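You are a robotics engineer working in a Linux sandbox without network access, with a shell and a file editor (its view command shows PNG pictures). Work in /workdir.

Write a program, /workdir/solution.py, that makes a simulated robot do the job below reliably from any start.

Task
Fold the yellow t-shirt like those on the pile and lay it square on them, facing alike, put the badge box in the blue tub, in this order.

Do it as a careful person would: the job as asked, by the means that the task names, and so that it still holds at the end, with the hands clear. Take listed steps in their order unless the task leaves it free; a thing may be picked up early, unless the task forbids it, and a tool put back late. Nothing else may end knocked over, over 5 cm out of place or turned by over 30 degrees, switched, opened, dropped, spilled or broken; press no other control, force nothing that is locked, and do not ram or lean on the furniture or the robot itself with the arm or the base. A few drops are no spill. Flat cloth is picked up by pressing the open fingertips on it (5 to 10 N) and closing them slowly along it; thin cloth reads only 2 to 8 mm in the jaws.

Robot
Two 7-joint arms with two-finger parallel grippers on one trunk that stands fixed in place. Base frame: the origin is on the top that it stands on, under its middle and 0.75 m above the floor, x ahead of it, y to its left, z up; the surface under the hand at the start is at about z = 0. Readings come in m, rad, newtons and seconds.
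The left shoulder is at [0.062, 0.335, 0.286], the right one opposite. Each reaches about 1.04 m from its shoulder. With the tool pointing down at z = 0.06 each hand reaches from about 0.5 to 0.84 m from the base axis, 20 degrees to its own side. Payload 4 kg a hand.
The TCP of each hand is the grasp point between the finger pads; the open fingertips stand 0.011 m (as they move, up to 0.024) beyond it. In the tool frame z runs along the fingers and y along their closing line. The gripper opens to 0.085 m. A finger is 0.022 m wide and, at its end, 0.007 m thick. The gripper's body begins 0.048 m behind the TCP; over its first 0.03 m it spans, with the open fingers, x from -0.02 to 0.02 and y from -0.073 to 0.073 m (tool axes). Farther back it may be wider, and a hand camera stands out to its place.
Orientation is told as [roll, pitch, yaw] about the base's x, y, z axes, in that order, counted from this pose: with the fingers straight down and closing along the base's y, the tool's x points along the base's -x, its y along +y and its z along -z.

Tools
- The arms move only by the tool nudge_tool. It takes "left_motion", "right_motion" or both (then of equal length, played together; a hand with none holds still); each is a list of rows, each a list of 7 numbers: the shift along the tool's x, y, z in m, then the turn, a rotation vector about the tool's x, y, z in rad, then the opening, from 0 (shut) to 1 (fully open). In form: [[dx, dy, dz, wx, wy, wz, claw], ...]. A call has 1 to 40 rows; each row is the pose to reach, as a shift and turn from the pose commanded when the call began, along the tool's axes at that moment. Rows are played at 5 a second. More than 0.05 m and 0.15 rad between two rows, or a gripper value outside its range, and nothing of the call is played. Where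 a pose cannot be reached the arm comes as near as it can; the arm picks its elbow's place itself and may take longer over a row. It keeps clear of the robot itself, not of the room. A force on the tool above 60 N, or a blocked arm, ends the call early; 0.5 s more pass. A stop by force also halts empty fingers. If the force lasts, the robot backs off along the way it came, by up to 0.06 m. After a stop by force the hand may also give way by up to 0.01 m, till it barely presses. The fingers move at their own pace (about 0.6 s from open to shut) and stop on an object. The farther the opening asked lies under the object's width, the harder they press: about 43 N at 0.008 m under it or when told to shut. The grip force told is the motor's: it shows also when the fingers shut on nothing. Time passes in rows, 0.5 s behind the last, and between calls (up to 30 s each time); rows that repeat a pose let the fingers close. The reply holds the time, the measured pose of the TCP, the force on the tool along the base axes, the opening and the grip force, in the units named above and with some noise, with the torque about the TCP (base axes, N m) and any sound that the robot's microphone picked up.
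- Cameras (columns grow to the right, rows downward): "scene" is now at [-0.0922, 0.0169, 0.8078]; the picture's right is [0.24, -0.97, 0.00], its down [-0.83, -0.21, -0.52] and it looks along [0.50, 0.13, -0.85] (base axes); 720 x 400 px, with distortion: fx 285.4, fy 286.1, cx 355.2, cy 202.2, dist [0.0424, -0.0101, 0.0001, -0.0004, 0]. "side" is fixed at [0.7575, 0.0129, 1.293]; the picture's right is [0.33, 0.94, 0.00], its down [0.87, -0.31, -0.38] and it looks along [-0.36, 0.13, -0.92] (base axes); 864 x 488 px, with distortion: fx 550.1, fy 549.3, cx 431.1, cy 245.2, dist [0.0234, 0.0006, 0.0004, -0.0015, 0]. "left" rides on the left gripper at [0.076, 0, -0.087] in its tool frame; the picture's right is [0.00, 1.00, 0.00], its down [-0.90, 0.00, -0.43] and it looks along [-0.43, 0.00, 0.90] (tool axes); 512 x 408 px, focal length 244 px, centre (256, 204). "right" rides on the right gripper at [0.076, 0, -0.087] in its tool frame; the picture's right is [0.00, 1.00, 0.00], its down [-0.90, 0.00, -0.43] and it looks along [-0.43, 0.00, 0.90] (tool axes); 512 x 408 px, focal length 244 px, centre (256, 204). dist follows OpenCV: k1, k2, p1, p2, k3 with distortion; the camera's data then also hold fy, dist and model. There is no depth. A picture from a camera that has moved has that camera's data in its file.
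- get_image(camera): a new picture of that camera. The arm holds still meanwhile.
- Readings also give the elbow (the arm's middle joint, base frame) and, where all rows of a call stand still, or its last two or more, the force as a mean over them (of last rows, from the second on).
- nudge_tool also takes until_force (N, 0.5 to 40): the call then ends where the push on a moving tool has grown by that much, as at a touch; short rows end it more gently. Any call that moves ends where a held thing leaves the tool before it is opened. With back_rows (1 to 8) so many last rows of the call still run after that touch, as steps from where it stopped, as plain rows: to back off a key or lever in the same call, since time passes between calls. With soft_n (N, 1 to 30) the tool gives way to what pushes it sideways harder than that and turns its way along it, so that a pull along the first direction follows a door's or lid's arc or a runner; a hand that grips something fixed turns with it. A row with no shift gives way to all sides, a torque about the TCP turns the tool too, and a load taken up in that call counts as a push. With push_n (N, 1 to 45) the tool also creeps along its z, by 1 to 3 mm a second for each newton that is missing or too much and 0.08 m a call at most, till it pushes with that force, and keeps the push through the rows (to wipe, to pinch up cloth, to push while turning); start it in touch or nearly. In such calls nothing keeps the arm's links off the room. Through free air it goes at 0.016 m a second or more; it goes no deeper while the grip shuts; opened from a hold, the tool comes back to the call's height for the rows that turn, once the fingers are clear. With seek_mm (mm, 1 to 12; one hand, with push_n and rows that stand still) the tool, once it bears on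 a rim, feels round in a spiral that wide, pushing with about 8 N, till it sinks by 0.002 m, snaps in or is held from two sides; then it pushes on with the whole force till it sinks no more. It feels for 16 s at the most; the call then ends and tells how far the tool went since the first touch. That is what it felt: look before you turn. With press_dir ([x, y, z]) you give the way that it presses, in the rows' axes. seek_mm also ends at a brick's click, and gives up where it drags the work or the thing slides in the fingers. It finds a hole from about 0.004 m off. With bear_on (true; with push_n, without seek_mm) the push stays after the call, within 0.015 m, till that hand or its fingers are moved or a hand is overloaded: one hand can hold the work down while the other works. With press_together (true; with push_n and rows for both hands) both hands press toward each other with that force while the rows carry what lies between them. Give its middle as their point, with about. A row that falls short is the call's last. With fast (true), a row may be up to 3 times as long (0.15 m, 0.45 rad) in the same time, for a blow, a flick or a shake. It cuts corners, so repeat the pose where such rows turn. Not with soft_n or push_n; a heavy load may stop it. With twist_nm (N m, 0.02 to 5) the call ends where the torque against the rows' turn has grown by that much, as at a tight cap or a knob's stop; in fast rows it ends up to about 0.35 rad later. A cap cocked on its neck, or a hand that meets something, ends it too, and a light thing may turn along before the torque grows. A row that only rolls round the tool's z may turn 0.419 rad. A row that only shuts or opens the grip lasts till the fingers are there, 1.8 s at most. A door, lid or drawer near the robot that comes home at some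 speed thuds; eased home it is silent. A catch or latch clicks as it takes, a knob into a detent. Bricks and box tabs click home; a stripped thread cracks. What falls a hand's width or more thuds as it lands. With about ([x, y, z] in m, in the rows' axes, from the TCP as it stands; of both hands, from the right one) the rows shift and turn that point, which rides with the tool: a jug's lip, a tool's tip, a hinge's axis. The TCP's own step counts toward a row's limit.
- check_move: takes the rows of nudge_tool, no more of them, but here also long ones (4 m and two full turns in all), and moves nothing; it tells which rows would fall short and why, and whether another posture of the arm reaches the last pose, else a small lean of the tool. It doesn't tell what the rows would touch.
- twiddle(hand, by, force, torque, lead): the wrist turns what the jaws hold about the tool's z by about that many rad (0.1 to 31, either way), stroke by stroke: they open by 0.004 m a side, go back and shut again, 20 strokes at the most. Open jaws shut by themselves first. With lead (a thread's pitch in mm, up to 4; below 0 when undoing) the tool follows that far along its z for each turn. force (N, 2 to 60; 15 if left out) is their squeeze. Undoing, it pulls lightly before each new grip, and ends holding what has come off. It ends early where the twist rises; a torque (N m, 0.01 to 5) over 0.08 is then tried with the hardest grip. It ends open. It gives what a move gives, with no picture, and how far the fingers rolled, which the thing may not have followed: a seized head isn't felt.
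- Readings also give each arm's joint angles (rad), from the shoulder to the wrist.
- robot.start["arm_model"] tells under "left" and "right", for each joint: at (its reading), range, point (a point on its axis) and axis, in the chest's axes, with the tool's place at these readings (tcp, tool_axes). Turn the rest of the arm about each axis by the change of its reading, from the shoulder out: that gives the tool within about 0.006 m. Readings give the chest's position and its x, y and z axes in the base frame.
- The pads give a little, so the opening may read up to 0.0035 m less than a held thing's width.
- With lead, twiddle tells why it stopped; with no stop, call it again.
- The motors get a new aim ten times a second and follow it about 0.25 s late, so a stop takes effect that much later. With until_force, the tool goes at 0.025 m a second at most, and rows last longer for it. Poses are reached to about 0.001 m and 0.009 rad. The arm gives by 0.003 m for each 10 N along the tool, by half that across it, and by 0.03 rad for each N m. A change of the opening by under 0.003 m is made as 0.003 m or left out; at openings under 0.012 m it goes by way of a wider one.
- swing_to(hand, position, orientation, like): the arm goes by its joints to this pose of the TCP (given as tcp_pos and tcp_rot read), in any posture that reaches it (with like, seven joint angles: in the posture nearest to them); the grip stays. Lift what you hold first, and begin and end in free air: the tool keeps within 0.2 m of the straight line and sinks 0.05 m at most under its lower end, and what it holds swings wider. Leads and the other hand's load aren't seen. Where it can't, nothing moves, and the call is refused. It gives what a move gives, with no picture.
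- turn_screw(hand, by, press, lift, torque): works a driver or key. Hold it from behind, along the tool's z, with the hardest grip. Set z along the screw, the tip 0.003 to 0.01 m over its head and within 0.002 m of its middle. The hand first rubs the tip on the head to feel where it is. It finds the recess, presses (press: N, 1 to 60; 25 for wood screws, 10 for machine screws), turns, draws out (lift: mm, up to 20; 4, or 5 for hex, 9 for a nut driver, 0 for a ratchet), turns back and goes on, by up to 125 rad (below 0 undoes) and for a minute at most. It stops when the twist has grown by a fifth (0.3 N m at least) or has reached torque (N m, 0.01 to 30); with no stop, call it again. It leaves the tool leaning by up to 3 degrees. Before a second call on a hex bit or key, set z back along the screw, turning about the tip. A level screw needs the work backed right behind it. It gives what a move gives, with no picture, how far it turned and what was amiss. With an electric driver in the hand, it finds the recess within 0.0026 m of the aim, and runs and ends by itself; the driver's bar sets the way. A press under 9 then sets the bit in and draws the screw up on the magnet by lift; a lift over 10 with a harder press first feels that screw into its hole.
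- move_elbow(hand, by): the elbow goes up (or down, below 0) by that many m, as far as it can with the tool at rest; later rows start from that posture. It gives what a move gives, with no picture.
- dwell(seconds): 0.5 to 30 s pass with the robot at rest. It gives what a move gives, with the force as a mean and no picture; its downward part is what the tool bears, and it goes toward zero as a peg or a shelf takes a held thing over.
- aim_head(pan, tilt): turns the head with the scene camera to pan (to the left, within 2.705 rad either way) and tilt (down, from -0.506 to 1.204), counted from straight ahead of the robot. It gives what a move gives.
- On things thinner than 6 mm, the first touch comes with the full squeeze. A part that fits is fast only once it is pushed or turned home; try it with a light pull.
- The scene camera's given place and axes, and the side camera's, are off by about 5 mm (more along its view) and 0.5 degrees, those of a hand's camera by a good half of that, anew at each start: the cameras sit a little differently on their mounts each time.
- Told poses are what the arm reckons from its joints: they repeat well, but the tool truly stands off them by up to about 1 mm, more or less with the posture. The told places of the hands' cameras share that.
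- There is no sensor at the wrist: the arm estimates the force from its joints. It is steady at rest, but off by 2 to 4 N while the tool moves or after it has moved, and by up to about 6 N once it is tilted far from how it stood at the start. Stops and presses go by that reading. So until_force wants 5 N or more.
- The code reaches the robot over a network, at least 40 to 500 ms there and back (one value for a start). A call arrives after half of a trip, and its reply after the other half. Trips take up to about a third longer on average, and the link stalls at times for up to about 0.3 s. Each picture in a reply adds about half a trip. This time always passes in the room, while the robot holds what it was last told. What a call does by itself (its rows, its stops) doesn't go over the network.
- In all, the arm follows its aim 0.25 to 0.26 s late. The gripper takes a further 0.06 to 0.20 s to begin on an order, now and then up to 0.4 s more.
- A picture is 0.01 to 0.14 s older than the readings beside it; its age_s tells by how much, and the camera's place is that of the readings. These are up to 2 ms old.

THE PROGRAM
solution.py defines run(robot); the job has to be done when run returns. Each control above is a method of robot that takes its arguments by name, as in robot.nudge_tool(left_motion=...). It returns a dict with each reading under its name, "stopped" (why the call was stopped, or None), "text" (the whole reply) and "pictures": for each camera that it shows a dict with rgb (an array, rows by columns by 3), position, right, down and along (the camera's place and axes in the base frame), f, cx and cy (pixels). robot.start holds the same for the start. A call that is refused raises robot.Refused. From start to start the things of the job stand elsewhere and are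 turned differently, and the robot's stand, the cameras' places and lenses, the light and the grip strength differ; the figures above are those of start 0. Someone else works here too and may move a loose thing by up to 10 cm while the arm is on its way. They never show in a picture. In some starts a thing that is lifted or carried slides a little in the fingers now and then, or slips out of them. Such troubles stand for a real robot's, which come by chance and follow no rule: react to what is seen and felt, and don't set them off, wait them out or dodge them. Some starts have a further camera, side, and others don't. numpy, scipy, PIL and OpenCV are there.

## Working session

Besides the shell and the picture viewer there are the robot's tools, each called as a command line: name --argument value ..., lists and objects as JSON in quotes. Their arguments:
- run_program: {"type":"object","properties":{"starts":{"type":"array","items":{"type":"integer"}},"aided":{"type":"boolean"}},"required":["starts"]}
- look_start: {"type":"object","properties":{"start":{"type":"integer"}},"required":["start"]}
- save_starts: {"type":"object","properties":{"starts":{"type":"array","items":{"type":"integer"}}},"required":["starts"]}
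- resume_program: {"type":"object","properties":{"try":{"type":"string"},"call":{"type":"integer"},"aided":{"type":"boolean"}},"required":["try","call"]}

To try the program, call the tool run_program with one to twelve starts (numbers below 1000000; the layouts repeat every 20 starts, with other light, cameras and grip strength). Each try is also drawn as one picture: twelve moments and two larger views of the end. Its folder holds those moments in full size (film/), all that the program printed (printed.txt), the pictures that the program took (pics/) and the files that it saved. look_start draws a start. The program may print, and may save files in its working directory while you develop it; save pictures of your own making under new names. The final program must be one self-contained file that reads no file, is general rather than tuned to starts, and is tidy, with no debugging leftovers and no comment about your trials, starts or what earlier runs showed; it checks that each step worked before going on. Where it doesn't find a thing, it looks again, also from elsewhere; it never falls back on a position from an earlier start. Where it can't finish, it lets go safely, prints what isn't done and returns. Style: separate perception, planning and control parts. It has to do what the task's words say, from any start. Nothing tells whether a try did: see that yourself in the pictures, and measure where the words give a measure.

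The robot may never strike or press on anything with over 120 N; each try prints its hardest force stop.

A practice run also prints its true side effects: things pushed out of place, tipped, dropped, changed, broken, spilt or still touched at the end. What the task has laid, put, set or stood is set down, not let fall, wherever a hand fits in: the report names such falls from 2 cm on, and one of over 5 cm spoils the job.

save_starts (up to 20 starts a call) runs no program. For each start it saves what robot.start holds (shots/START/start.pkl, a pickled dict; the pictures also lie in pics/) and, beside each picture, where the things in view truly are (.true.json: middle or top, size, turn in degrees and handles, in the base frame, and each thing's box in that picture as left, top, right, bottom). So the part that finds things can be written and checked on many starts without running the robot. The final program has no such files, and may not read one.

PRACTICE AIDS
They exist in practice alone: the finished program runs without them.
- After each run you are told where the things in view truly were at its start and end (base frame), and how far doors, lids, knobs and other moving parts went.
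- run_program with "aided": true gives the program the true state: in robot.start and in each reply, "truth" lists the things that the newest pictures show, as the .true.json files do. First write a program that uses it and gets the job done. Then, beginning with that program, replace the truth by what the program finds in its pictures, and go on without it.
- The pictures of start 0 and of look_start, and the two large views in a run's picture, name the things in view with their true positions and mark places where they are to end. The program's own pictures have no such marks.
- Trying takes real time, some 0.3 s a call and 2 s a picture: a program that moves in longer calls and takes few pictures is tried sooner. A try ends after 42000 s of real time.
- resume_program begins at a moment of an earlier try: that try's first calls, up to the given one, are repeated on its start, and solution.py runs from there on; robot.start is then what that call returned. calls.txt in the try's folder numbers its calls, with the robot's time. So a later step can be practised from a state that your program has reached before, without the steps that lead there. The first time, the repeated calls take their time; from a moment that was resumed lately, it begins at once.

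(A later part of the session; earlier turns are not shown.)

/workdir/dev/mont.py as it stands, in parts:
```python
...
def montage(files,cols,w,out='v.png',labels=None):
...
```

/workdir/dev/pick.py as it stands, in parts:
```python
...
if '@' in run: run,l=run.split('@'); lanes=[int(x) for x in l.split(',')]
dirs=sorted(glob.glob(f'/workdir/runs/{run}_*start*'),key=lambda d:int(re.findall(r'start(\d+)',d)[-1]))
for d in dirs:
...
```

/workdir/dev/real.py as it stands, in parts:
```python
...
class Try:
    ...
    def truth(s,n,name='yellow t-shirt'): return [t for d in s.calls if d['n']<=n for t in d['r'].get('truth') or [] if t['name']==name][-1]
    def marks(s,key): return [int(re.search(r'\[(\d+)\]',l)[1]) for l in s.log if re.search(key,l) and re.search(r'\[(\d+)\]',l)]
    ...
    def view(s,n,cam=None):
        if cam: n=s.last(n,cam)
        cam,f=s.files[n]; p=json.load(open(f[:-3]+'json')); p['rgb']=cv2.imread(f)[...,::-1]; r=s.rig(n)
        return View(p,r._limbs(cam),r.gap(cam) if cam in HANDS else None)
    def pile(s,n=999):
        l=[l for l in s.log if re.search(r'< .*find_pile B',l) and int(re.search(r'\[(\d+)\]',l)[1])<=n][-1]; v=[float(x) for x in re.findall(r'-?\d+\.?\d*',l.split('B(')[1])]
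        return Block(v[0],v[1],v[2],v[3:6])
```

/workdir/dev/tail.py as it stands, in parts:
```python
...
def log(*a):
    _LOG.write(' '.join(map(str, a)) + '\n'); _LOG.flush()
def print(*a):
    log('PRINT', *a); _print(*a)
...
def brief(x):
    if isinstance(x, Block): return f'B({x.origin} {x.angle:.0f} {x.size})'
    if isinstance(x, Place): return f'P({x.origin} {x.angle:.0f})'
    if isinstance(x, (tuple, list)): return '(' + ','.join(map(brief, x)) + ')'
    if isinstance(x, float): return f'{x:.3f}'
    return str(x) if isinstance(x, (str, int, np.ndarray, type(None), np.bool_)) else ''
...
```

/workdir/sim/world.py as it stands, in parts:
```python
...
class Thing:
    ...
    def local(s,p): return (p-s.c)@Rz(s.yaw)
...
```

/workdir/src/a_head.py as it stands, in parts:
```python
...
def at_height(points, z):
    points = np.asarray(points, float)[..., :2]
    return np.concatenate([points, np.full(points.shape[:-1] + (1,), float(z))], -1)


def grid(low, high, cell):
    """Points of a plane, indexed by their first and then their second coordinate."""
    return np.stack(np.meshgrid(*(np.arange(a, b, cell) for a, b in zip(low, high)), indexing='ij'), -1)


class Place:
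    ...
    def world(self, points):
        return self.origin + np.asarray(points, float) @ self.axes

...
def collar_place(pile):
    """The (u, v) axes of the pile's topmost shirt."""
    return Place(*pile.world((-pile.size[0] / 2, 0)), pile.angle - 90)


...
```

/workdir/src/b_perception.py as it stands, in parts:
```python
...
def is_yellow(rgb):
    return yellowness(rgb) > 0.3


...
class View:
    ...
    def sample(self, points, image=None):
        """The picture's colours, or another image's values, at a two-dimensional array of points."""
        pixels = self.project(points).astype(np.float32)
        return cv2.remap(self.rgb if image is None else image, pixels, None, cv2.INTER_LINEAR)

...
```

View /workdir/sim/v1.png

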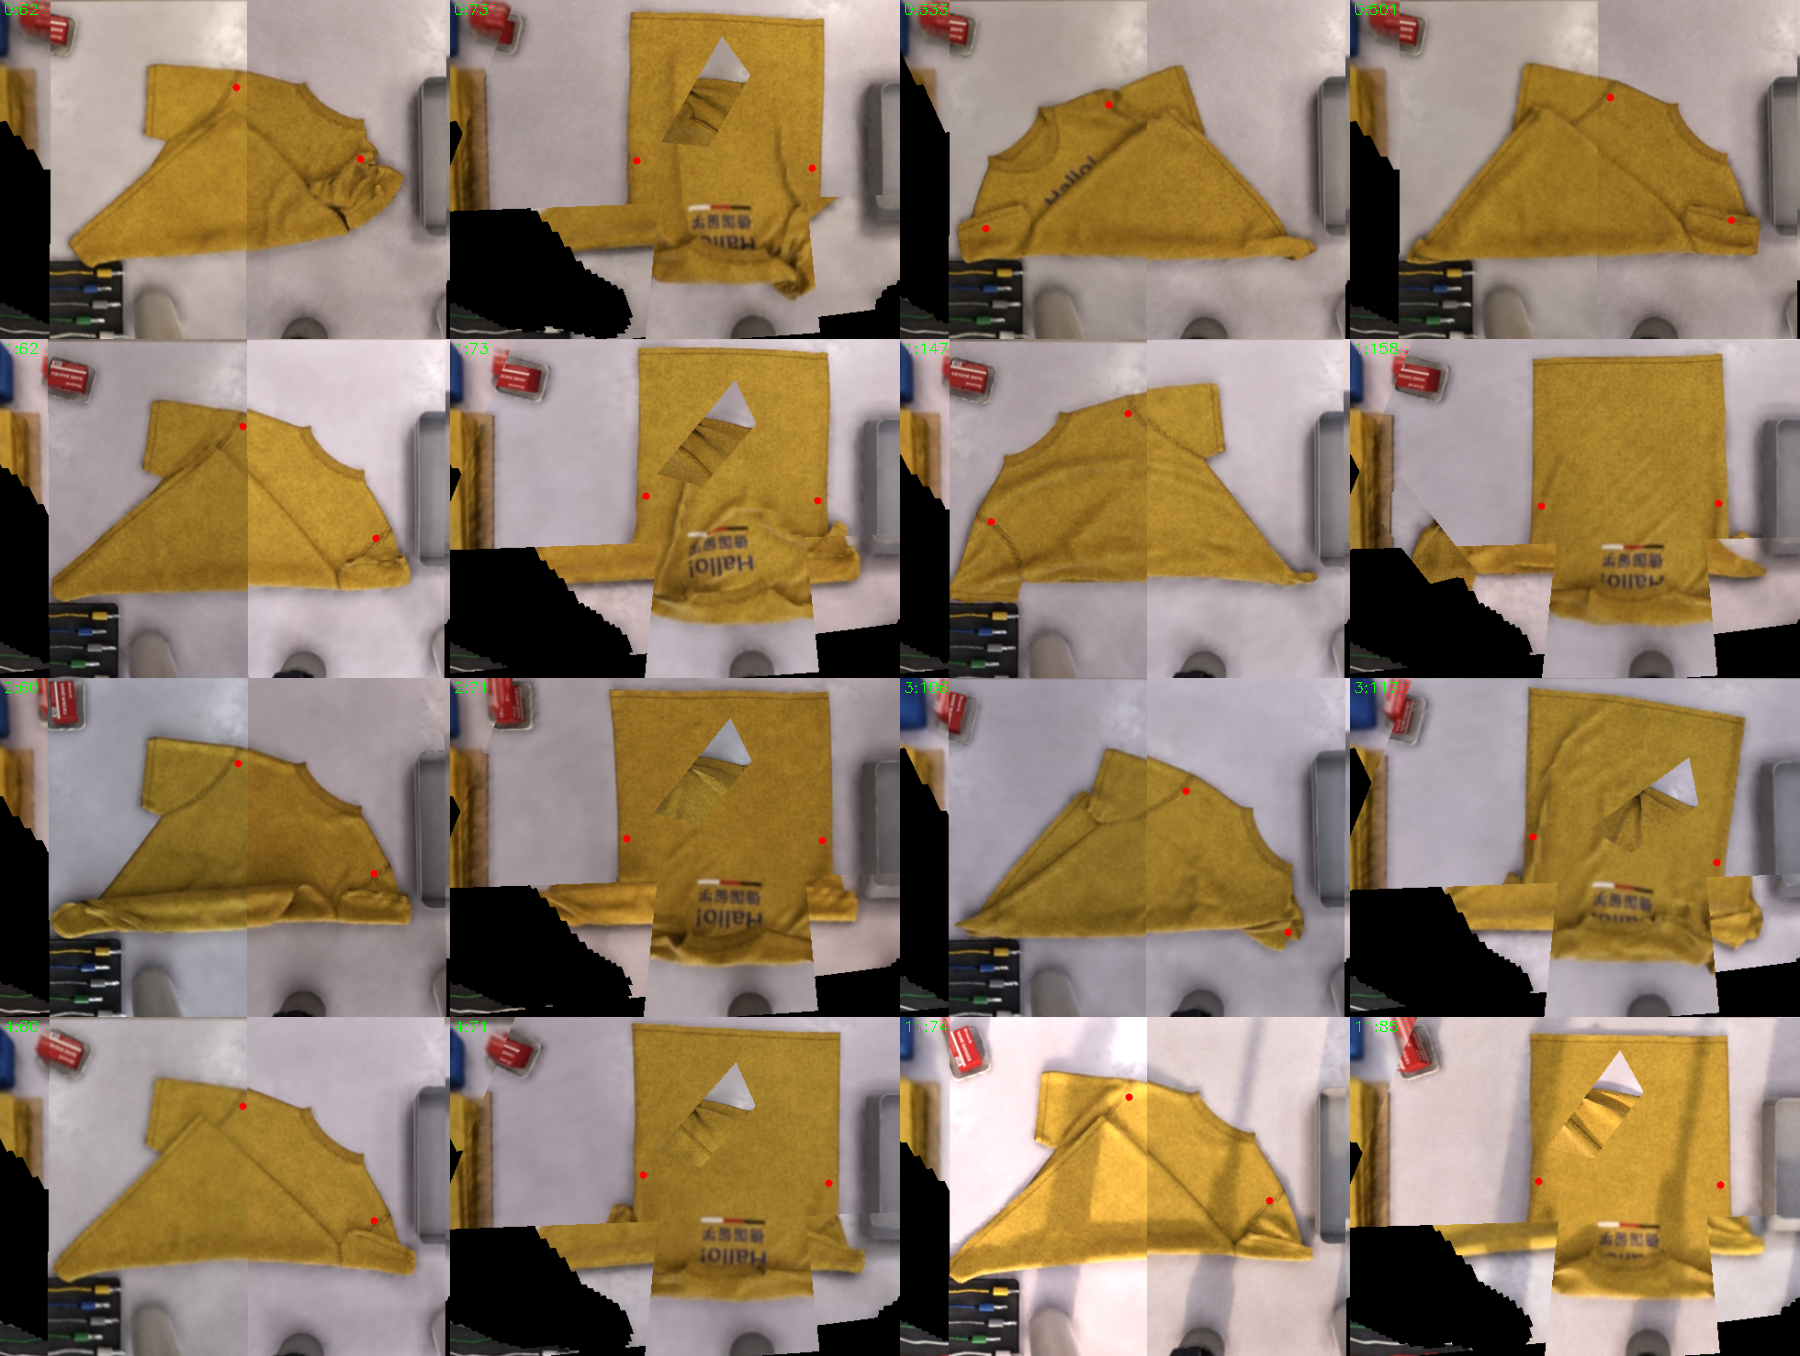

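```bash
cd /workdir; sed -i "s#^dirs=sorted(glob.glob(f'/workdir/runs/{run}_\*start\*')#dirs=sorted(glob.glob(f'/workdir/keep/{run}_*start*') or glob.glob(f'/workdir/runs/{run}_*start*')#" dev/pick.py; python3 dev/pick.py 015@1,2,3,4,11 4 480 'HALVED strict True-1:right' 'SQUARE \[-1:left' 'SQUARE \[+1:left' 'SQUARE \[:side:430,100,750,400'
```

```text
(no output)
```

View /workdir/sim/v.png

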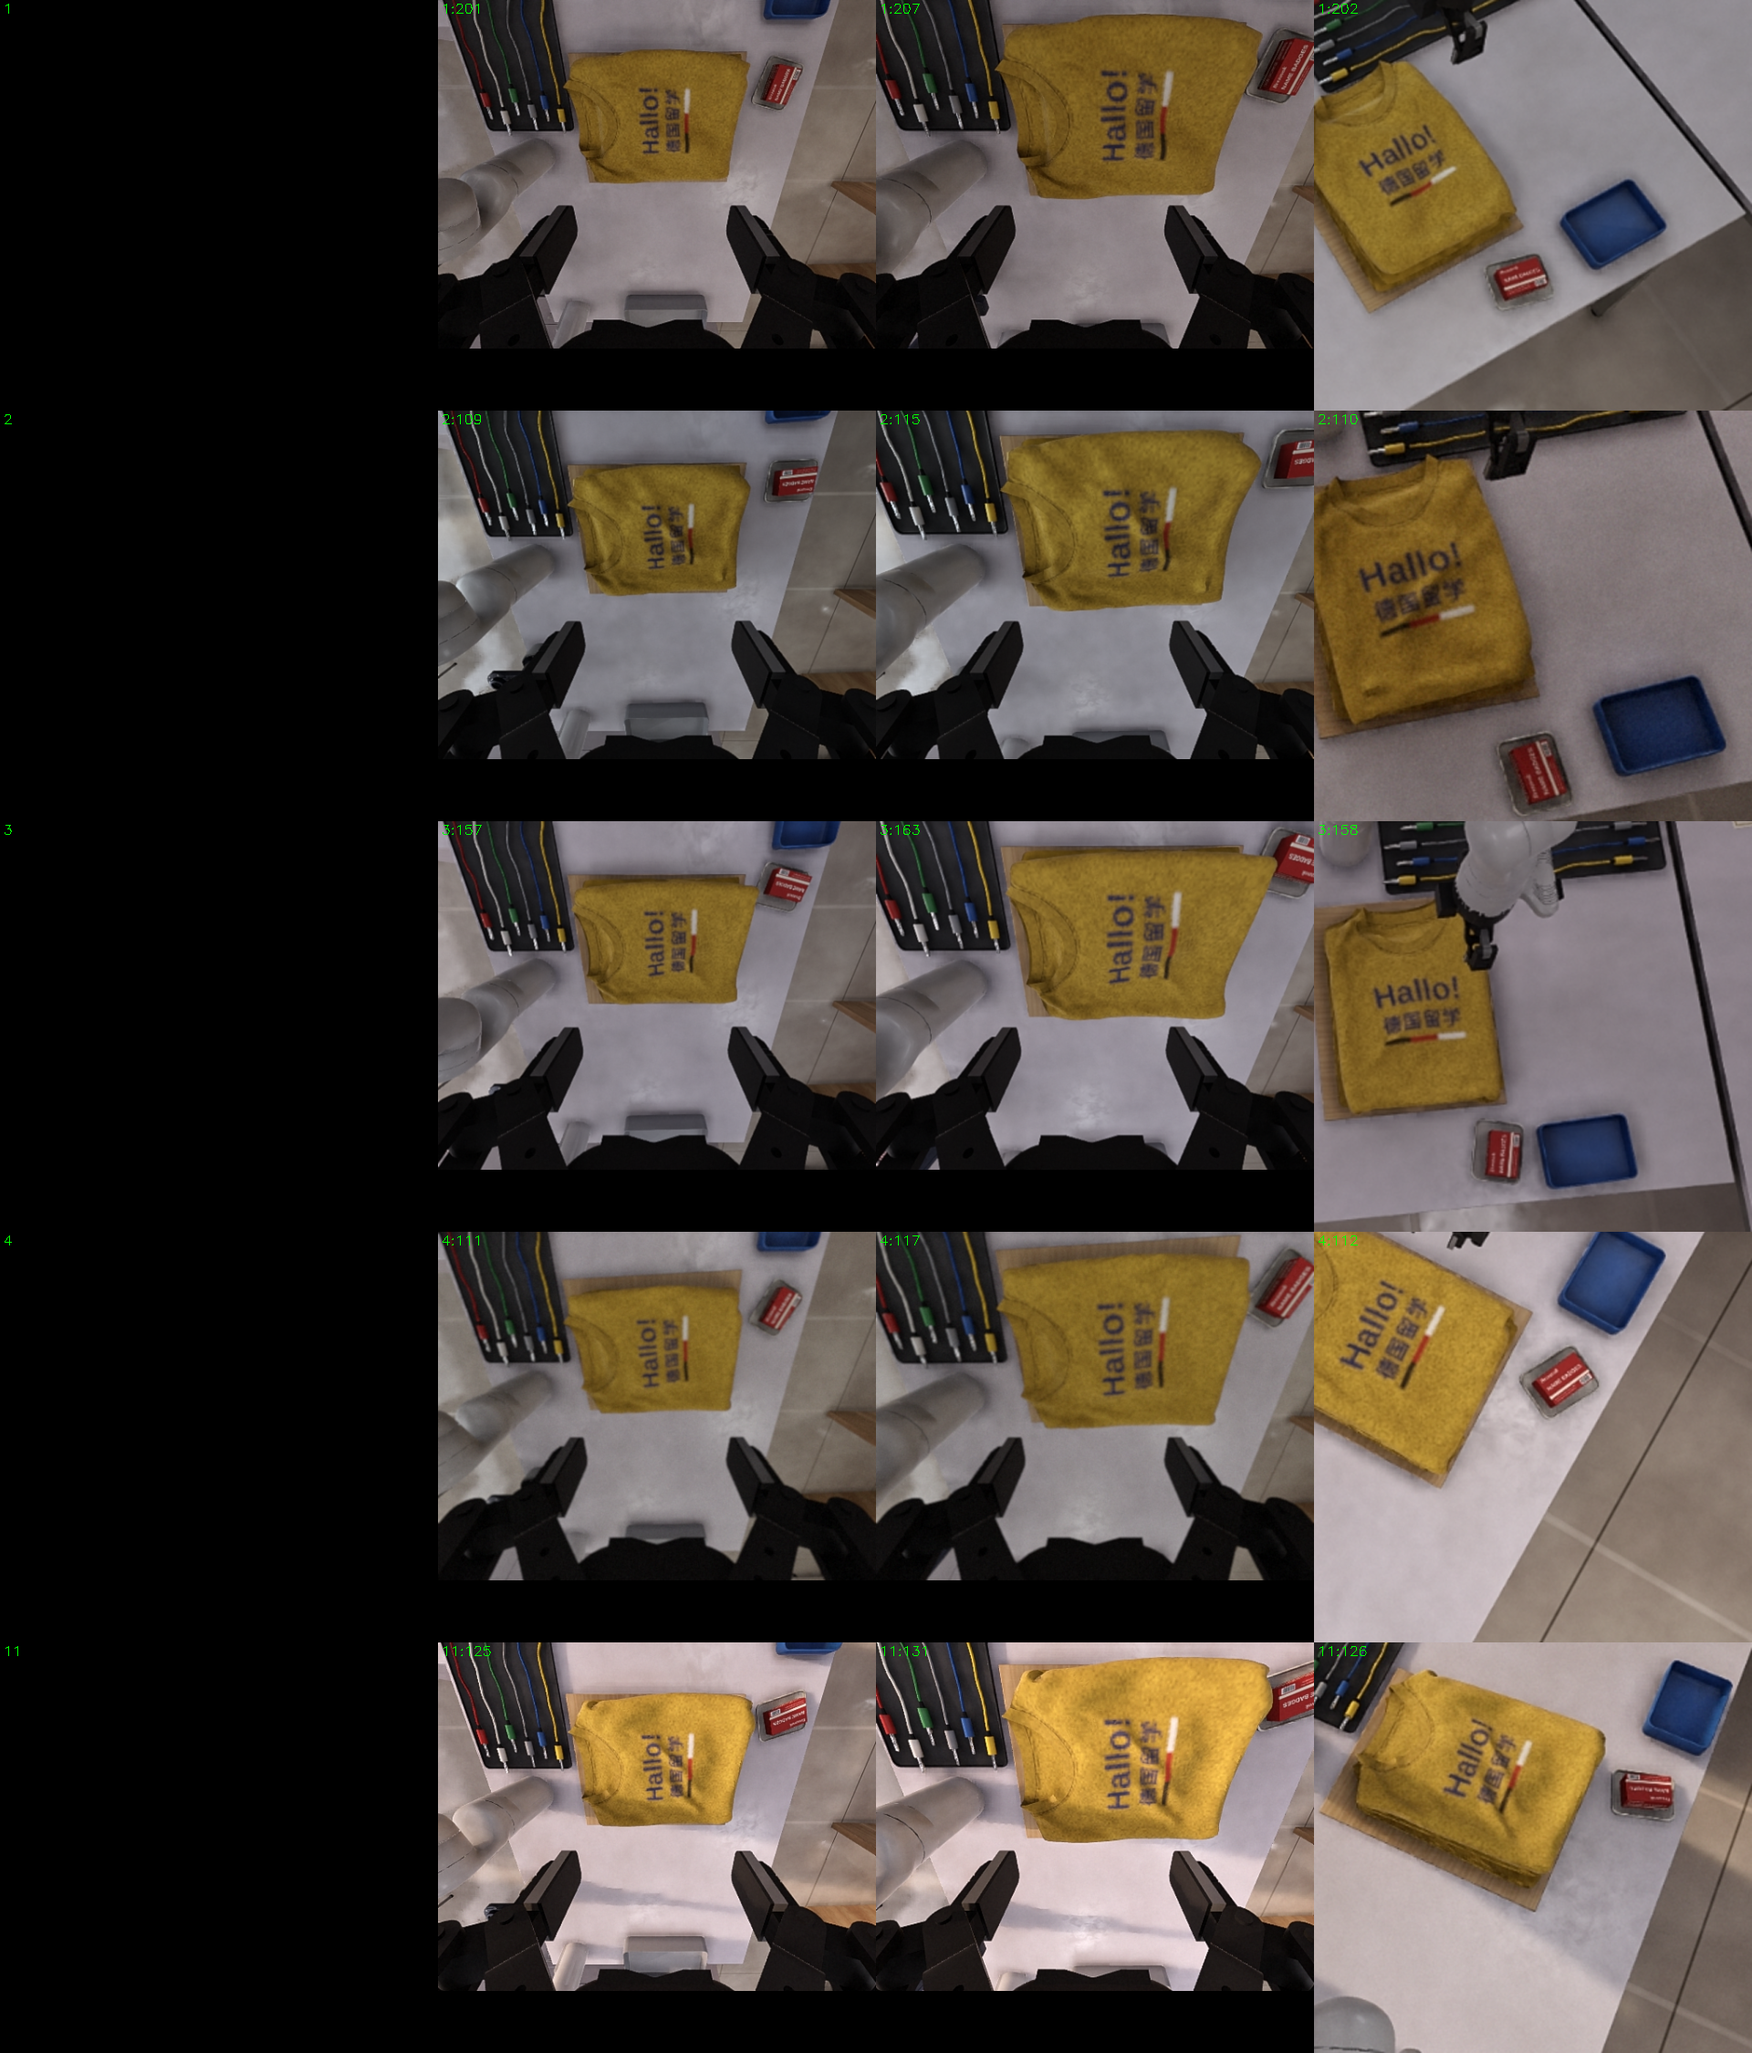

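```bash
cd /workdir; cat > dev/st5.py <<'EOF'
import sys; sys.path.insert(0,'/workdir/dev')
from real import *
import time, itertools
def relief(views, points, heights, s=3.5):
    def grain(view, z):
        shade = np.log(view.sample(at_height(points, z)).sum(-1) + 10)
        fine = cv2.GaussianBlur(shade, (0, 0), 0.6) - cv2.GaussianBlur(shade, (0, 0), 2)
        return fine / np.sqrt(cv2.GaussianBlur(fine ** 2, (0, 0), 2) + 1e-6)
    M=[];Y=[]
    for z in heights:
        g=[grain(v,z) for v in views]
        M.append(cv2.GaussianBlur(np.mean([a*b for a,b in itertools.combinations(g,2)],0),(0,0),s))
        Y.append(np.all([is_yellow(v.sample(at_height(points,z))) for v in views],0))
    M=np.array(M); Y=np.array(Y)
    M=np.where(Y,M,-1)
    return heights[M.argmax(0)], M.max(0)
if __name__=='__main__':
  ims=[];labs=[]
  for lane in map(int,sys.argv[2].split(',')):
    T=Try(sys.argv[1],lane); n=T.marks(r'SQUARE \[')[0]; pile=T.pile(n); ls=sorted(k for k,(c,f) in T.files.items() if c=='left' and k>=n)
    vs=[T.view(k) for k in ls[:4]]; t=T.truth(n); print(lane,t, brief(pile) if 0 else (pile.origin,pile.angle,pile.size))
    pl=collar_place(pile); cells=grid((-.2,-.05),(.2,.43),.002)*(-1,1); pts=pl.world(cells)
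    h,m=relief(vs,pts,np.arange(0.03,.125,.002))
    col=np.uint8(cv2.applyColorMap(np.uint8(np.clip((h-.04)/.07,0,1)*255),cv2.COLORMAP_JET)*(m>.25)[...,None])
    tex=np.uint8(vs[3].sample(np.dstack([pts,ndimage.median_filter(h,5)]))[...,::-1]*(m>.0)[...,None])
    out=[]
    for im in (col,tex):
        im=cv2.resize(np.ascontiguousarray(im.transpose(1,0,2)),None,fx=2,fy=2,interpolation=cv2.INTER_NEAREST)
        px=lambda u,v:(int((.2-u)*1000),int((v+.05)*1000))
        cv2.rectangle(im,px(.143,0),px(-.143,.372),(255,255,255),1)
        for c in pl.local(np.array(t['corners'])): cv2.circle(im,px(*c),4,(255,0,255),-1)
        out.append(im)
    ims.append(np.hstack(out)); labs.append(f'{lane} top {t["top_z"]}')
  mont.montage(ims,2,800,labels=labs)
EOF
python3 dev/st5.py 015 1,2,3,4,11
```

```text
1 {'name': 'yellow t-shirt', 'centre': [0.387, 0.423, 0.059], 'corners': [[0.559, 0.541, 0.071], [0.212, 0.546, 0.058], [0.224, 0.283, 0.056], [0.551, 0.304, 0.072]], 'top_z': 0.091, 'own_corners': [[0.266, 0.383, 0.059], [0.274, 0.455, 0.056], [0.339, 0.382, 0.046], [0.322, 0.444, 0.059]], 'lies_open': 0.29, 'neck': [0.198, 0.427, 0.047]} (array([0.374, 0.423]), 1.0, array([0.366, 0.289, 0.044]))
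2 {'name': 'yellow t-shirt', 'centre': [0.396, 0.405, 0.059], 'corners': [[0.539, 0.525, 0.065], [0.213, 0.523, 0.06], [0.245, 0.25, 0.047], [0.574, 0.279, 0.062]], 'top_z': 0.092, 'own_corners': [[0.269, 0.363, 0.047], [0.252, 0.426, 0.047], [0.35, 0.368, 0.052], [0.336, 0.452, 0.062]], 'lies_open': 0.28, 'neck': [0.21, 0.403, 0.047]} (array([0.38 , 0.403]), 2.0, array([0.367, 0.29 , 0.042]))
3 {'name': 'yellow t-shirt', 'centre': [0.408, 0.413, 0.059], 'corners': [[0.567, 0.532, 0.073], [0.219, 0.534, 0.057], [0.242, 0.278, 0.057], [0.57, 0.29, 0.078]], 'top_z': 0.095, 'own_corners': [[0.272, 0.363, 0.047], [0.297, 0.388, 0.05], [0.346, 0.392, 0.048], [0.355, 0.461, 0.056]], 'lies_open': 0.28, 'neck': [0.22, 0.421, 0.047]} (array([0.376, 0.416]), 1.0, array([0.365, 0.287, 0.043]))
4 {'name': 'yellow t-shirt', 'centre': [0.403, 0.418, 0.058], 'corners': [[0.539, 0.549, 0.087], [0.21, 0.541, 0.061], [0.241, 0.276, 0.058], [0.567, 0.286, 0.065]], 'top_z': 0.11, 'own_corners': [[0.281, 0.381, 0.052], [0.281, 0.418, 0.048], [0.351, 0.373, 0.046], [0.35, 0.463, 0.056]], 'lies_open': 0.28, 'neck': [0.211, 0.419, 0.047]} (array([0.381, 0.419]), 1.0, array([0.362, 0.283, 0.042]))
11 {'name': 'yellow t-shirt', 'centre': [0.402, 0.41, 0.059], 'corners': [[0.559, 0.534, 0.076], [0.235, 0.536, 0.058], [0.241, 0.259, 0.048], [0.556, 0.28, 0.065]], 'top_z': 0.104, 'own_corners': [[0.254, 0.337, 0.047], [0.305, 0.393, 0.047], [0.36, 0.371, 0.046], [0.337, 0.456, 0.06]], 'lies_open': 0.28, 'neck': [0.212, 0.41, 0.047]} (array([0.377, 0.408]), 1.0, array([0.367, 0.289, 0.044]))
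```

View /workdir/sim/v.png

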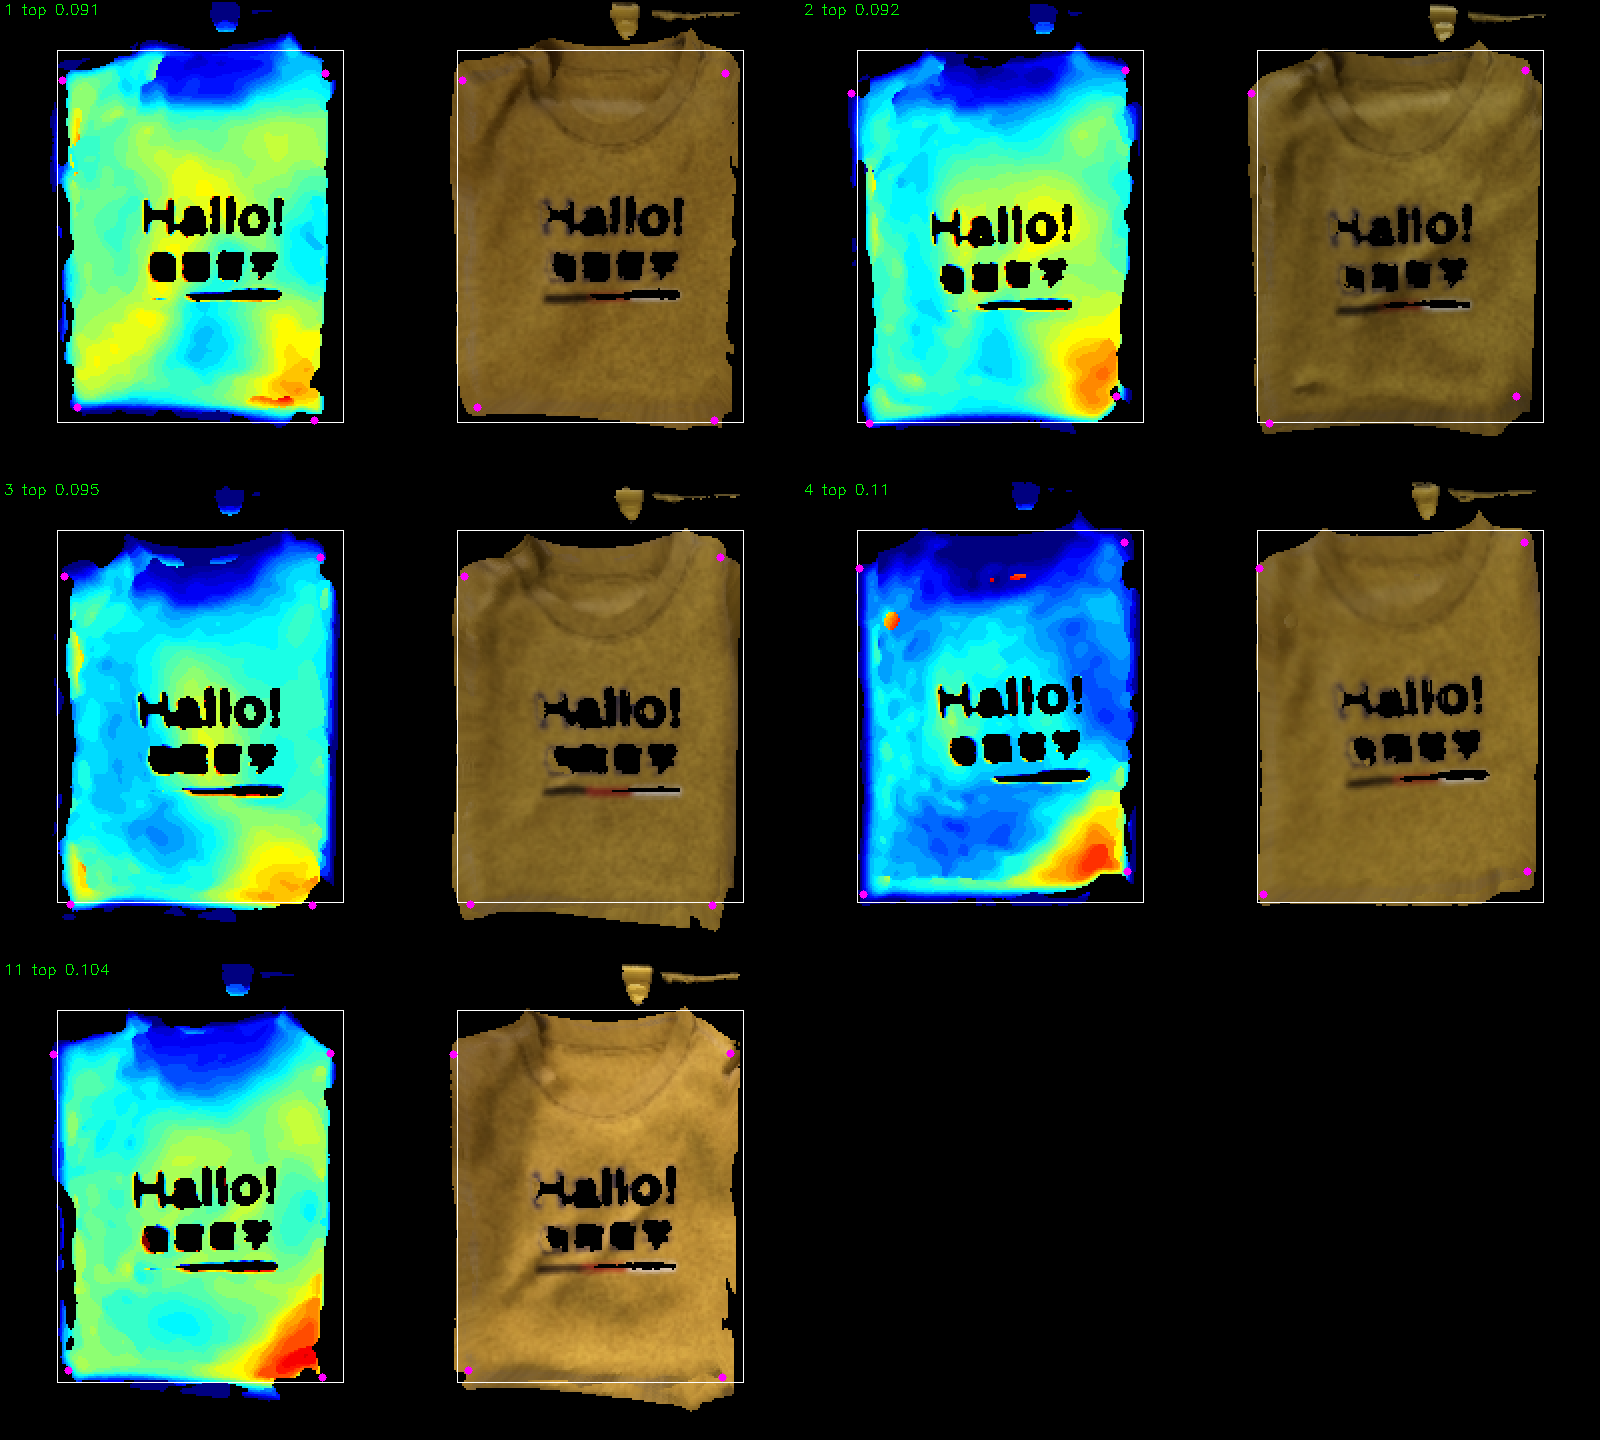

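```bash
cd /workdir; ls old; grep -n -A14 "def pat" old/*/*.py dev/b1.py | head -60; grep -n -E "SQUARE|PAT" keep/014_start*/log.txt | cut -c1-420; sed -n '/> \[.*lay_on_pile/,$p' keep/015_start4/log.txt | cut -c1-200 | head -90
```

```text
v10
v11
v12
v13
v6
v7
v8
v9
keep/014_start5/log.txt:291:  SQUARE [115] offset [-0.003  0.005] angle 2.8 min [ 0.002 -0.007 -0.007] max [ 0.015 -0.002 -0.003] creased 4.2 True {'name': 'yellow t-shirt', 'centre': [0.406, 0.398, 0.059], 'corners': [[0.554, 0.527, 0.064], [0.238, 0.532, 0.054], [0.254, 0.261, 0.052], [0.58, 0.275, 0.053]], 'top_z': 0.093, 'own_corners': [[0.329, 0.366, 0.058], [0.27, 0.436, 0.049], [0.339, 0.34, 0.046], [0.359, 0.
keep/014_start5/log.txt:300:> [121] PAT
keep/014_start5/log.txt:313:  PATTED [128] offset [-0.003  0.004] angle 2.7 min [ 0.    -0.007 -0.008] max [ 0.013 -0.002 -0.003] creased 3.8 True {'name': 'yellow t-shirt', 'centre': [0.406, 0.398, 0.059], 'corners': [[0.553, 0.53, 0.057], [0.238, 0.532, 0.054], [0.254, 0.261, 0.052], [0.58, 0.275, 0.052]], 'top_z': 0.093, 'own_corners': [[0.329, 0.366, 0.058], [0.27, 0.436, 0.048], [0.339, 0.34, 0.046], [0.359, 0.4
keep/014_start6/log.txt:330:  SQUARE [131] offset [-0.004 -0.012] angle 0.6 min [-0.003 -0.007 -0.005] max [ 0.003 -0.004  0.   ] creased 0.0 True {'name': 'yellow t-shirt', 'centre': [0.395, 0.41, 0.058], 'corners': [[0.548, 0.548, 0.058], [0.213, 0.547, 0.05], [0.228, 0.265, 0.056], [0.565, 0.277, 0.067]], 'top_z': 0.083, 'own_corners': [[0.281, 0.381, 0.054], [0.262, 0.442, 0.048], [0.333, 0.357, 0.046], [0.341, 0
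keep/014_start6/log.txt:339:> [137] PAT
keep/014_start6/log.txt:352:  PATTED [144] offset [-0.004 -0.012] angle 0.5 min [-0.005 -0.006 -0.005] max [ 0.003 -0.004  0.   ] creased 0.0 True {'name': 'yellow t-shirt', 'centre': [0.395, 0.41, 0.057], 'corners': [[0.549, 0.55, 0.066], [0.213, 0.547, 0.05], [0.228, 0.265, 0.056], [0.565, 0.277, 0.067]], 'top_z': 0.082, 'own_corners': [[0.281, 0.381, 0.054], [0.262, 0.442, 0.048], [0.333, 0.357, 0.046], [0.341, 0.
keep/014_start7/log.txt:341:  SQUARE [137] offset [0.005 0.003] angle 1.6 min [-0.01  -0.014 -0.008] max [ 0.043 -0.    -0.003] creased 12.2 False {'name': 'yellow t-shirt', 'centre': [0.414, 0.407, 0.063], 'corners': [[0.581, 0.497, 0.073], [0.247, 0.546, 0.056], [0.282, 0.283, 0.065], [0.589, 0.29, 0.061]], 'top_z': 0.108, 'own_corners': [[0.328, 0.363, 0.06], [0.316, 0.431, 0.052], [0.341, 0.356, 0.046], [0.392, 0
keep/014_start7/log.txt:350:> [143] PAT
keep/014_start7/log.txt:363:  PATTED [150] offset [0.003 0.003] angle 1.6 min [-0.01  -0.014 -0.007] max [ 0.039 -0.    -0.003] creased 9.5 False {'name': 'yellow t-shirt', 'centre': [0.415, 0.408, 0.063], 'corners': [[0.579, 0.499, 0.068], [0.247, 0.547, 0.054], [0.282, 0.284, 0.066], [0.59, 0.292, 0.06]], 'top_z': 0.106, 'own_corners': [[0.328, 0.364, 0.06], [0.316, 0.431, 0.052], [0.341, 0.356, 0.046], [0.392, 0.4
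keep/014_start8/log.txt:923:  SQUARE [353] offset [-0.012  0.016] angle -0.3 min [ 0.015 -0.011 -0.006] max [0.038 0.004 0.   ] creased 31.0 False {'name': 'yellow t-shirt', 'centre': [0.426, 0.406, 0.06], 'corners': [[0.589, 0.536, 0.056], [0.263, 0.522, 0.061], [0.271, 0.263, 0.046], [0.57, 0.27, 0.06]], 'top_z': 0.105, 'own_corners': [[0.311, 0.315, 0.051], [0.319, 0.424, 0.061], [0.359, 0.384, 0.046], [0.354, 0.4
keep/014_start8/log.txt:932:> [359] PAT
keep/014_start8/log.txt:945:  PATTED [366] offset [-0.012  0.016] angle -0.2 min [ 0.015 -0.01  -0.006] max [0.03  0.004 0.002] creased 30.0 False {'name': 'yellow t-shirt', 'centre': [0.426, 0.406, 0.059], 'corners': [[0.587, 0.539, 0.047], [0.263, 0.522, 0.061], [0.271, 0.263, 0.046], [0.57, 0.27, 0.06]], 'top_z': 0.105, 'own_corners': [[0.311, 0.315, 0.051], [0.319, 0.424, 0.061], [0.359, 0.384, 0.046], [0.354, 0.
keep/014_start9/log.txt:331:  SQUARE [121] offset [-0.002 -0.005] angle 0.6 min [-0.009 -0.012 -0.006] max [ 0.036 -0.006  0.005] creased 0.0 False {'name': 'yellow t-shirt', 'centre': [0.397, 0.409, 0.06], 'corners': [[0.581, 0.501, 0.083], [0.213, 0.53, 0.062], [0.227, 0.269, 0.069], [0.547, 0.284, 0.06]], 'top_z': 0.094, 'own_corners': [[0.253, 0.321, 0.058], [0.343, 0.357, 0.055], [0.339, 0.364, 0.046], [0.334, 0
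keep/014_start9/log.txt:342:> [127] PAT
keep/014_start9/log.txt:359:  PATTED [134] offset [-0.003 -0.005] angle 0.3 min [-0.009 -0.012 -0.006] max [ 0.035 -0.006  0.005] creased 0.0 False {'name': 'yellow t-shirt', 'centre': [0.397, 0.41, 0.059], 'corners': [[0.581, 0.504, 0.078], [0.213, 0.53, 0.062], [0.227, 0.27, 0.069], [0.547, 0.283, 0.059]], 'top_z': 0.088, 'own_corners': [[0.254, 0.321, 0.058], [0.343, 0.357, 0.055], [0.339, 0.364, 0.046], [0.334, 0
> [96] lay_on_pile
< [96] t=183.8 fold_misfits [-0.004 -0.   ]
> [96] pinch
   [97] nudge_tool 10 {'fast': True} t=186.5 dt=2.7 real=7 20:23 
        l [0.63  0.205 0.021] F[0.2 0.1 1.8] w=0.0703 g=0.2 q[-0.   1.  -0.5  1.3  0.5  1.  -2.1]
        r [ 0.617 -0.033  0.02 ] F[-0.4 -2.9  1.8] w=0.0703 g=1.1 q[ 0.4  1.1 -0.3  1.1  0.3  1.   0.9]
   [98] nudge_tool 6 {'push_n': 8.0} t=194.9 dt=8.4 real=155 20:25 
        l [0.631 0.205 0.027] F[ 1.4 -1.2  7.7] w=0.0084 g=11.2 q[-0.   1.  -0.5  1.3  0.5  1.  -2.1]
        r [ 0.619 -0.032  0.028] F[-0.4 -2.8  7.9] w=0.0084 g=9.5 q[ 0.4  1.1 -0.3  1.1  0.3  1.   0.9]
< [98] t=194.9 pinch None
   [99] get_image  {'camera': 'left'} t=194.9 dt=0.0 real=3 20:26 
   [100] get_image  {'camera': 'right'} t=194.9 dt=0.0 real=4 20:26 
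   [101] nudge_tool 30  t=202.0 dt=7.1 real=108 20:27 
        l [0.544 0.384 0.588] F[ 0.2 -0.3  1.2] w=0.0077 g=8.7 q[-1.   0.4 -1.   0.9 -0.2  1.6 -0.1]
        r [0.319 0.324 0.582] F[ 0.9 -2.4 -3. ] w=0.0077 g=7.2 q[ 1.   0.5 -0.3  0.6 -0.   1.2 -1. ]
   stance [0.442 0.357 0.575 8.397 0.   ] 0.237
   [102] get_image  {'camera': 'side'} t=202.0 dt=0.0 real=3 20:27 
   [103] get_image  {'camera': 'scene'} t=202.0 dt=0.0 real=3 20:27 
   [104] nudge_tool 20 {'fast': True} t=207.1 dt=5.1 real=99 20:29 
        l [0.555 0.3   0.083] F[ 0.1 -0.5  0. ] w=0.0077 g=8.8 q[ 0.2  0.9 -0.4  1.5  0.9  1.3 -1. ]
        r [0.314 0.292 0.084] F[-0.3 -2.3 -2.3] w=0.0077 g=6.9 q[ 0.8  0.9 -0.4  1.6 -0.1  0.2 -0.9]
   stance [0.435 0.311 0.064 1.397 1.   ] 0.237
   [105] get_image  {'camera': 'left'} t=207.1 dt=0.0 real=3 20:29 
   [106] get_image  {'camera': 'right'} t=207.1 dt=0.0 real=5 20:29 
   [107] get_image  {'camera': 'side'} t=207.1 dt=0.0 real=4 20:29 
   [108] nudge_tool 5  t=209.6 dt=2.5 real=34 20:30 
        l [0.556 0.236 0.174] F[ 1.3 -1.5 -0.5] w=0.0427 g=0.0 q[ 0.3  0.8 -0.4  1.3  0.8  1.5 -0.9]
        r [0.316 0.229 0.174] F[-0.8 -3.  -2.7] w=0.0425 g=0.0 q[ 0.6  0.6 -0.5  1.7 -0.1  0.3 -0.9]
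< [108] t=209.6 lay_on_pile None
   [109] get_image  {'camera': 'side'} t=209.6 dt=0.0 real=2 20:30 
> [109] check_on_pile
   [110] nudge_tool 10 {'fast': True} t=212.3 dt=2.7 real=4 20:30 
        l [0.382 0.449 0.444] F[ 1.   0.7 -0.2] w=0.0847 g=0.0 q[-0.5  0.1 -0.1  1.3  0.   1.7 -1.2]
        r [ 0.421 -0.199  0.375] F[-1.9 -1.  -3.1] w=0.0852 g=0.1 q[ 0.2  0.2 -0.2  1.5  0.   1.5 -0. ]
   [111] get_image  {'camera': 'left'} t=212.3 dt=0.0 real=1 20:30 
  find_print 0.1457 P([0.196 0.412] -85) area 0.096
  SQUARE [111] offset [-0.009 -0.005] angle 3.3 min [-0.009 -0.011 -0.005] max [ 0.004 -0.006  0.003] creased 0.4 True {'name': 'yellow t-shirt', 'centre': [0.403, 0.418, 0.058], 'corners': [[0.539, 0
   [112] get_image  {'camera': 'side'} t=212.3 dt=0.0 real=1 20:30 
   [113] get_image  {'camera': 'scene'} t=212.3 dt=0.0 real=1 20:30 
   [114] nudge_tool 2 {'fast': True} t=214.3 dt=2.0 real=1 20:30 
        l [0.381 0.348 0.443] F[0.3 0.2 0.2] w=0.0847 g=0.0 q[-0.3  0.  -0.2  1.4  0.   1.7 -1.5]
   [115] get_image  {'camera': 'left'} t=214.3 dt=0.0 real=0 20:30 
   [116] nudge_tool 2 {'fast': True} t=216.2 dt=1.9 real=1 20:30 
        l [0.338 0.418 0.323] F[ 0.2 -0.2  1.6] w=0.0847 g=0.1 q[-0.4 -0.  -0.1  1.8 -0.   1.3 -1.2]
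   [117] get_image  {'camera': 'left'} t=216.2 dt=0.0 real=0 20:30 
   [118] nudge_tool 2  t=218.1 dt=1.9 real=1 20:30 
        l [0.426 0.419 0.324] F[ 0.3 -0.7  0.1] w=0.0847 g=0.0 q[-0.3  0.2 -0.1  1.6  0.   1.3 -1.3]
   [119] get_image  {'camera': 'left'} t=218.1 dt=0.0 real=0 20:30 
STOPPED Fri Jan  1 20:30:38 2027
END 218.1 Fri Jan  1 20:30:38 2027
```

```bash
cd /workdir; diff old/v12/c_planning.py old/v13/c_planning.py; grep -n -B2 -A14 "PAT" dev/b1.py dev/b2.py old/v12/* 2>/dev/null | head -50; sed -n 300,313p keep/014_start5/log.txt | cut -c1-200;  python3 dev/pick.py 015@1,2,3,4,11 5 380 '< .*lay_on_pile-2:left' '< .*lay_on_pile-1:left' '< .*lay_on_pile-1:right' 'SQUARE \[:scene:0,0,400,300' '< .*lay_on_pile-1:scene:0,0,400,300'
```

```text
9a10
> COLLAR_GRIPS = ((0.09, 0.04), (0.09, 0.07), (0.09, 0.11), (0.09, 0.16))
12c13
< LOOP_ROOM, LOOP_TURN = 0.02, 4.0    # the first flap is laid so far out, most where its fold stands in a loop
---
> LOOP_ROOM, LOOP_TURN = 0.028, 7.0   # the first flap is laid so far out, most where its fold stands in a loop
143a145,154
> def parked(hand):
>     return upright(hand, (0.42, 0.6 * SIDE[hand], 0.4), gap=OPEN)
> 
> 
> def overhead(hand, point):
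>     """The waypoint high over a point, moved out from the shoulder as far as the arm needs."""
>     offset = point[:2] - SHOULDER[hand][:2]
>     return upright(hand, at_height(SHOULDER[hand][:2] + max(norm(offset), 0.38) * unit(offset), 0.6))
> 
> 
179c190
<         flat = edge[np.cumprod(abs(cloth.distance(place.world(edge))) < 0.01) > 0]
---
>         flat = edge[np.cumprod(abs(cloth.distance(place.world(edge))) < 0.008 + 0.04 * abs(edge[:, 0])) > 0]
183a195,201
> 
> 
> def collar_spots(cloth, place):
>     """The hand that takes the shirt beside its collar, from where it unfurls best, and the spots to try."""
>     hand = 'left' if place.world(COLLAR_GRIPS[0])[1] > 0.36 else 'right'
>     spots = place.world(np.multiply(COLLAR_GRIPS, (-SIDE[hand], 1)))
>     return hand, spots[cloth.distance(spots) < -0.01]
dev/b1.py-33-        _closeups(pile)
dev/b1.py-34-        t = collar_place(pile)
dev/b1.py:35:        log(f'> [{PX.n}] PAT')
dev/b1.py-36-        down = touching('left', at_height(t.world((-0.112, pile.size[0] - 0.04)), pile.top + 0.016), pile.angle + 90, 0.04)
dev/b1.py-37-        up = shifted(down, (0, 0, 0.07))
dev/b1.py-38-        RIG.hop({'left': up}); RIG.try_move({'left': down}, {'rows': 3}, speed=0.1); PX.snap('left', 'side'); RIG.move({'left': up}, speed=0.15)
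dev/b1.py-39-        RIG.hop({'left': viewpoint('left', pile.origin, 0.42, 90.0)})
dev/b1.py-40-        view = RIG.look('left'); cloth = Cloth([view], None, pile.top + FOLDED_HEIGHT / 2); again = cloth.find_print(INK[0])
dev/b1.py:41:        if again: _report('PATTED', view, cloth, again, pile)
dev/b1.py-42-        _closeups(pile)
dev/b1.py-43-    except Trouble as e: log('LOOK TROUBLE', e)
dev/b1.py-44-    raise Stop()
dev/b1.py-45-LOOP_ROOM, LOOP_TURN = {0: (.02, 4.), 1: (.028, 7.), 2: (.012, 4.), 3: (.028, 4.), 4: (.02, 4.)}[LANE % 5]
dev/b1.py-46-_lop = Folder.lay_on_pile
dev/b1.py-47-def _lay(self, cloth, place):
dev/b1.py-48-    global HEM_GRIP
dev/b1.py-49-    t = PX.truth.get('yellow t-shirt'); length = self.desk.pile.size[0]
dev/b1.py-50-    if t:
dev/b1.py-51-        c = place.local(np.array(t['own_corners'][:2])); true = c[1, 1] + (c[0, 1] - c[1, 1]) * (0.148 - c[1, 0]) / (c[0, 0] - c[1, 0])
dev/b1.py-52-        pred = 2 * (length + fold_misfits(cloth, place, length)[1]) + CROSS_FOLD_SLACK - SHIRT_LENGTH
dev/b1.py-53-        HEM_GRIP = float(np.clip(true + 0.024 - pred, 0.033, 0.055)); log('  HEM true', round(true, 3), 'predicted', round(pred, 3), 'grip', round(HEM_GRIP, 3), 'loop', LOOP_ROOM, LOOP_TURN)
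dev/b1.py-54-    _lop(self, cloth, place)
dev/b1.py-55-Folder.lay_on_pile = _lay
> [121] PAT
   [122] nudge_tool 6 {'fast': True} t=219.2 dt=2.1 real=2 17:53 
        l [0.517 0.516 0.15 ] F[-1.3 -0.5 -1.4] w=0.0409 g=0.1 q[-0.3  0.6  0.2  1.6 -0.1  1.  -1.1]
   [123] nudge_tool 7  t=221.2 dt=2.0 real=26 17:53 
        l [0.516 0.516 0.081] F[-1.1  0.1  0.1] w=0.0409 g=0.1 q[-0.3  0.7  0.1  1.7 -0.1  0.8 -1.1]
   [124] get_image  {'camera': 'left'} t=221.2 dt=0.0 real=3 17:53 
   [125] get_image  {'camera': 'side'} t=221.2 dt=0.0 real=5 17:53 
   [126] nudge_tool 3  t=222.9 dt=1.7 real=22 17:54 
        l [0.516 0.515 0.15 ] F[-1.  -0.1  0.7] w=0.0409 g=0.1 q[-0.3  0.6  0.2  1.6 -0.1  1.  -1.1]
   [127] nudge_tool 5 {'fast': True} t=224.6 dt=1.7 real=1 17:54 
        l [0.379 0.43  0.444] F[-0.6 -0.2 -1. ] w=0.0851 g=0.1 q[-0.2  0.   0.2  1.4 -0.   1.7 -1.3]
   [128] get_image  {'camera': 'left'} t=224.6 dt=0.0 real=1 17:54 
  find_print 0.1147 P([0.204 0.389] -86) area 0.094
  PATTED [128] offset [-0.003  0.004] angle 2.7 min [ 0.    -0.007 -0.008] max [ 0.013 -0.002 -0.003] creased 3.8 True {'name': 'yellow t-shirt', 'centre': [0.406, 0.398, 0.059], 'corners': [[0.553, 0
```

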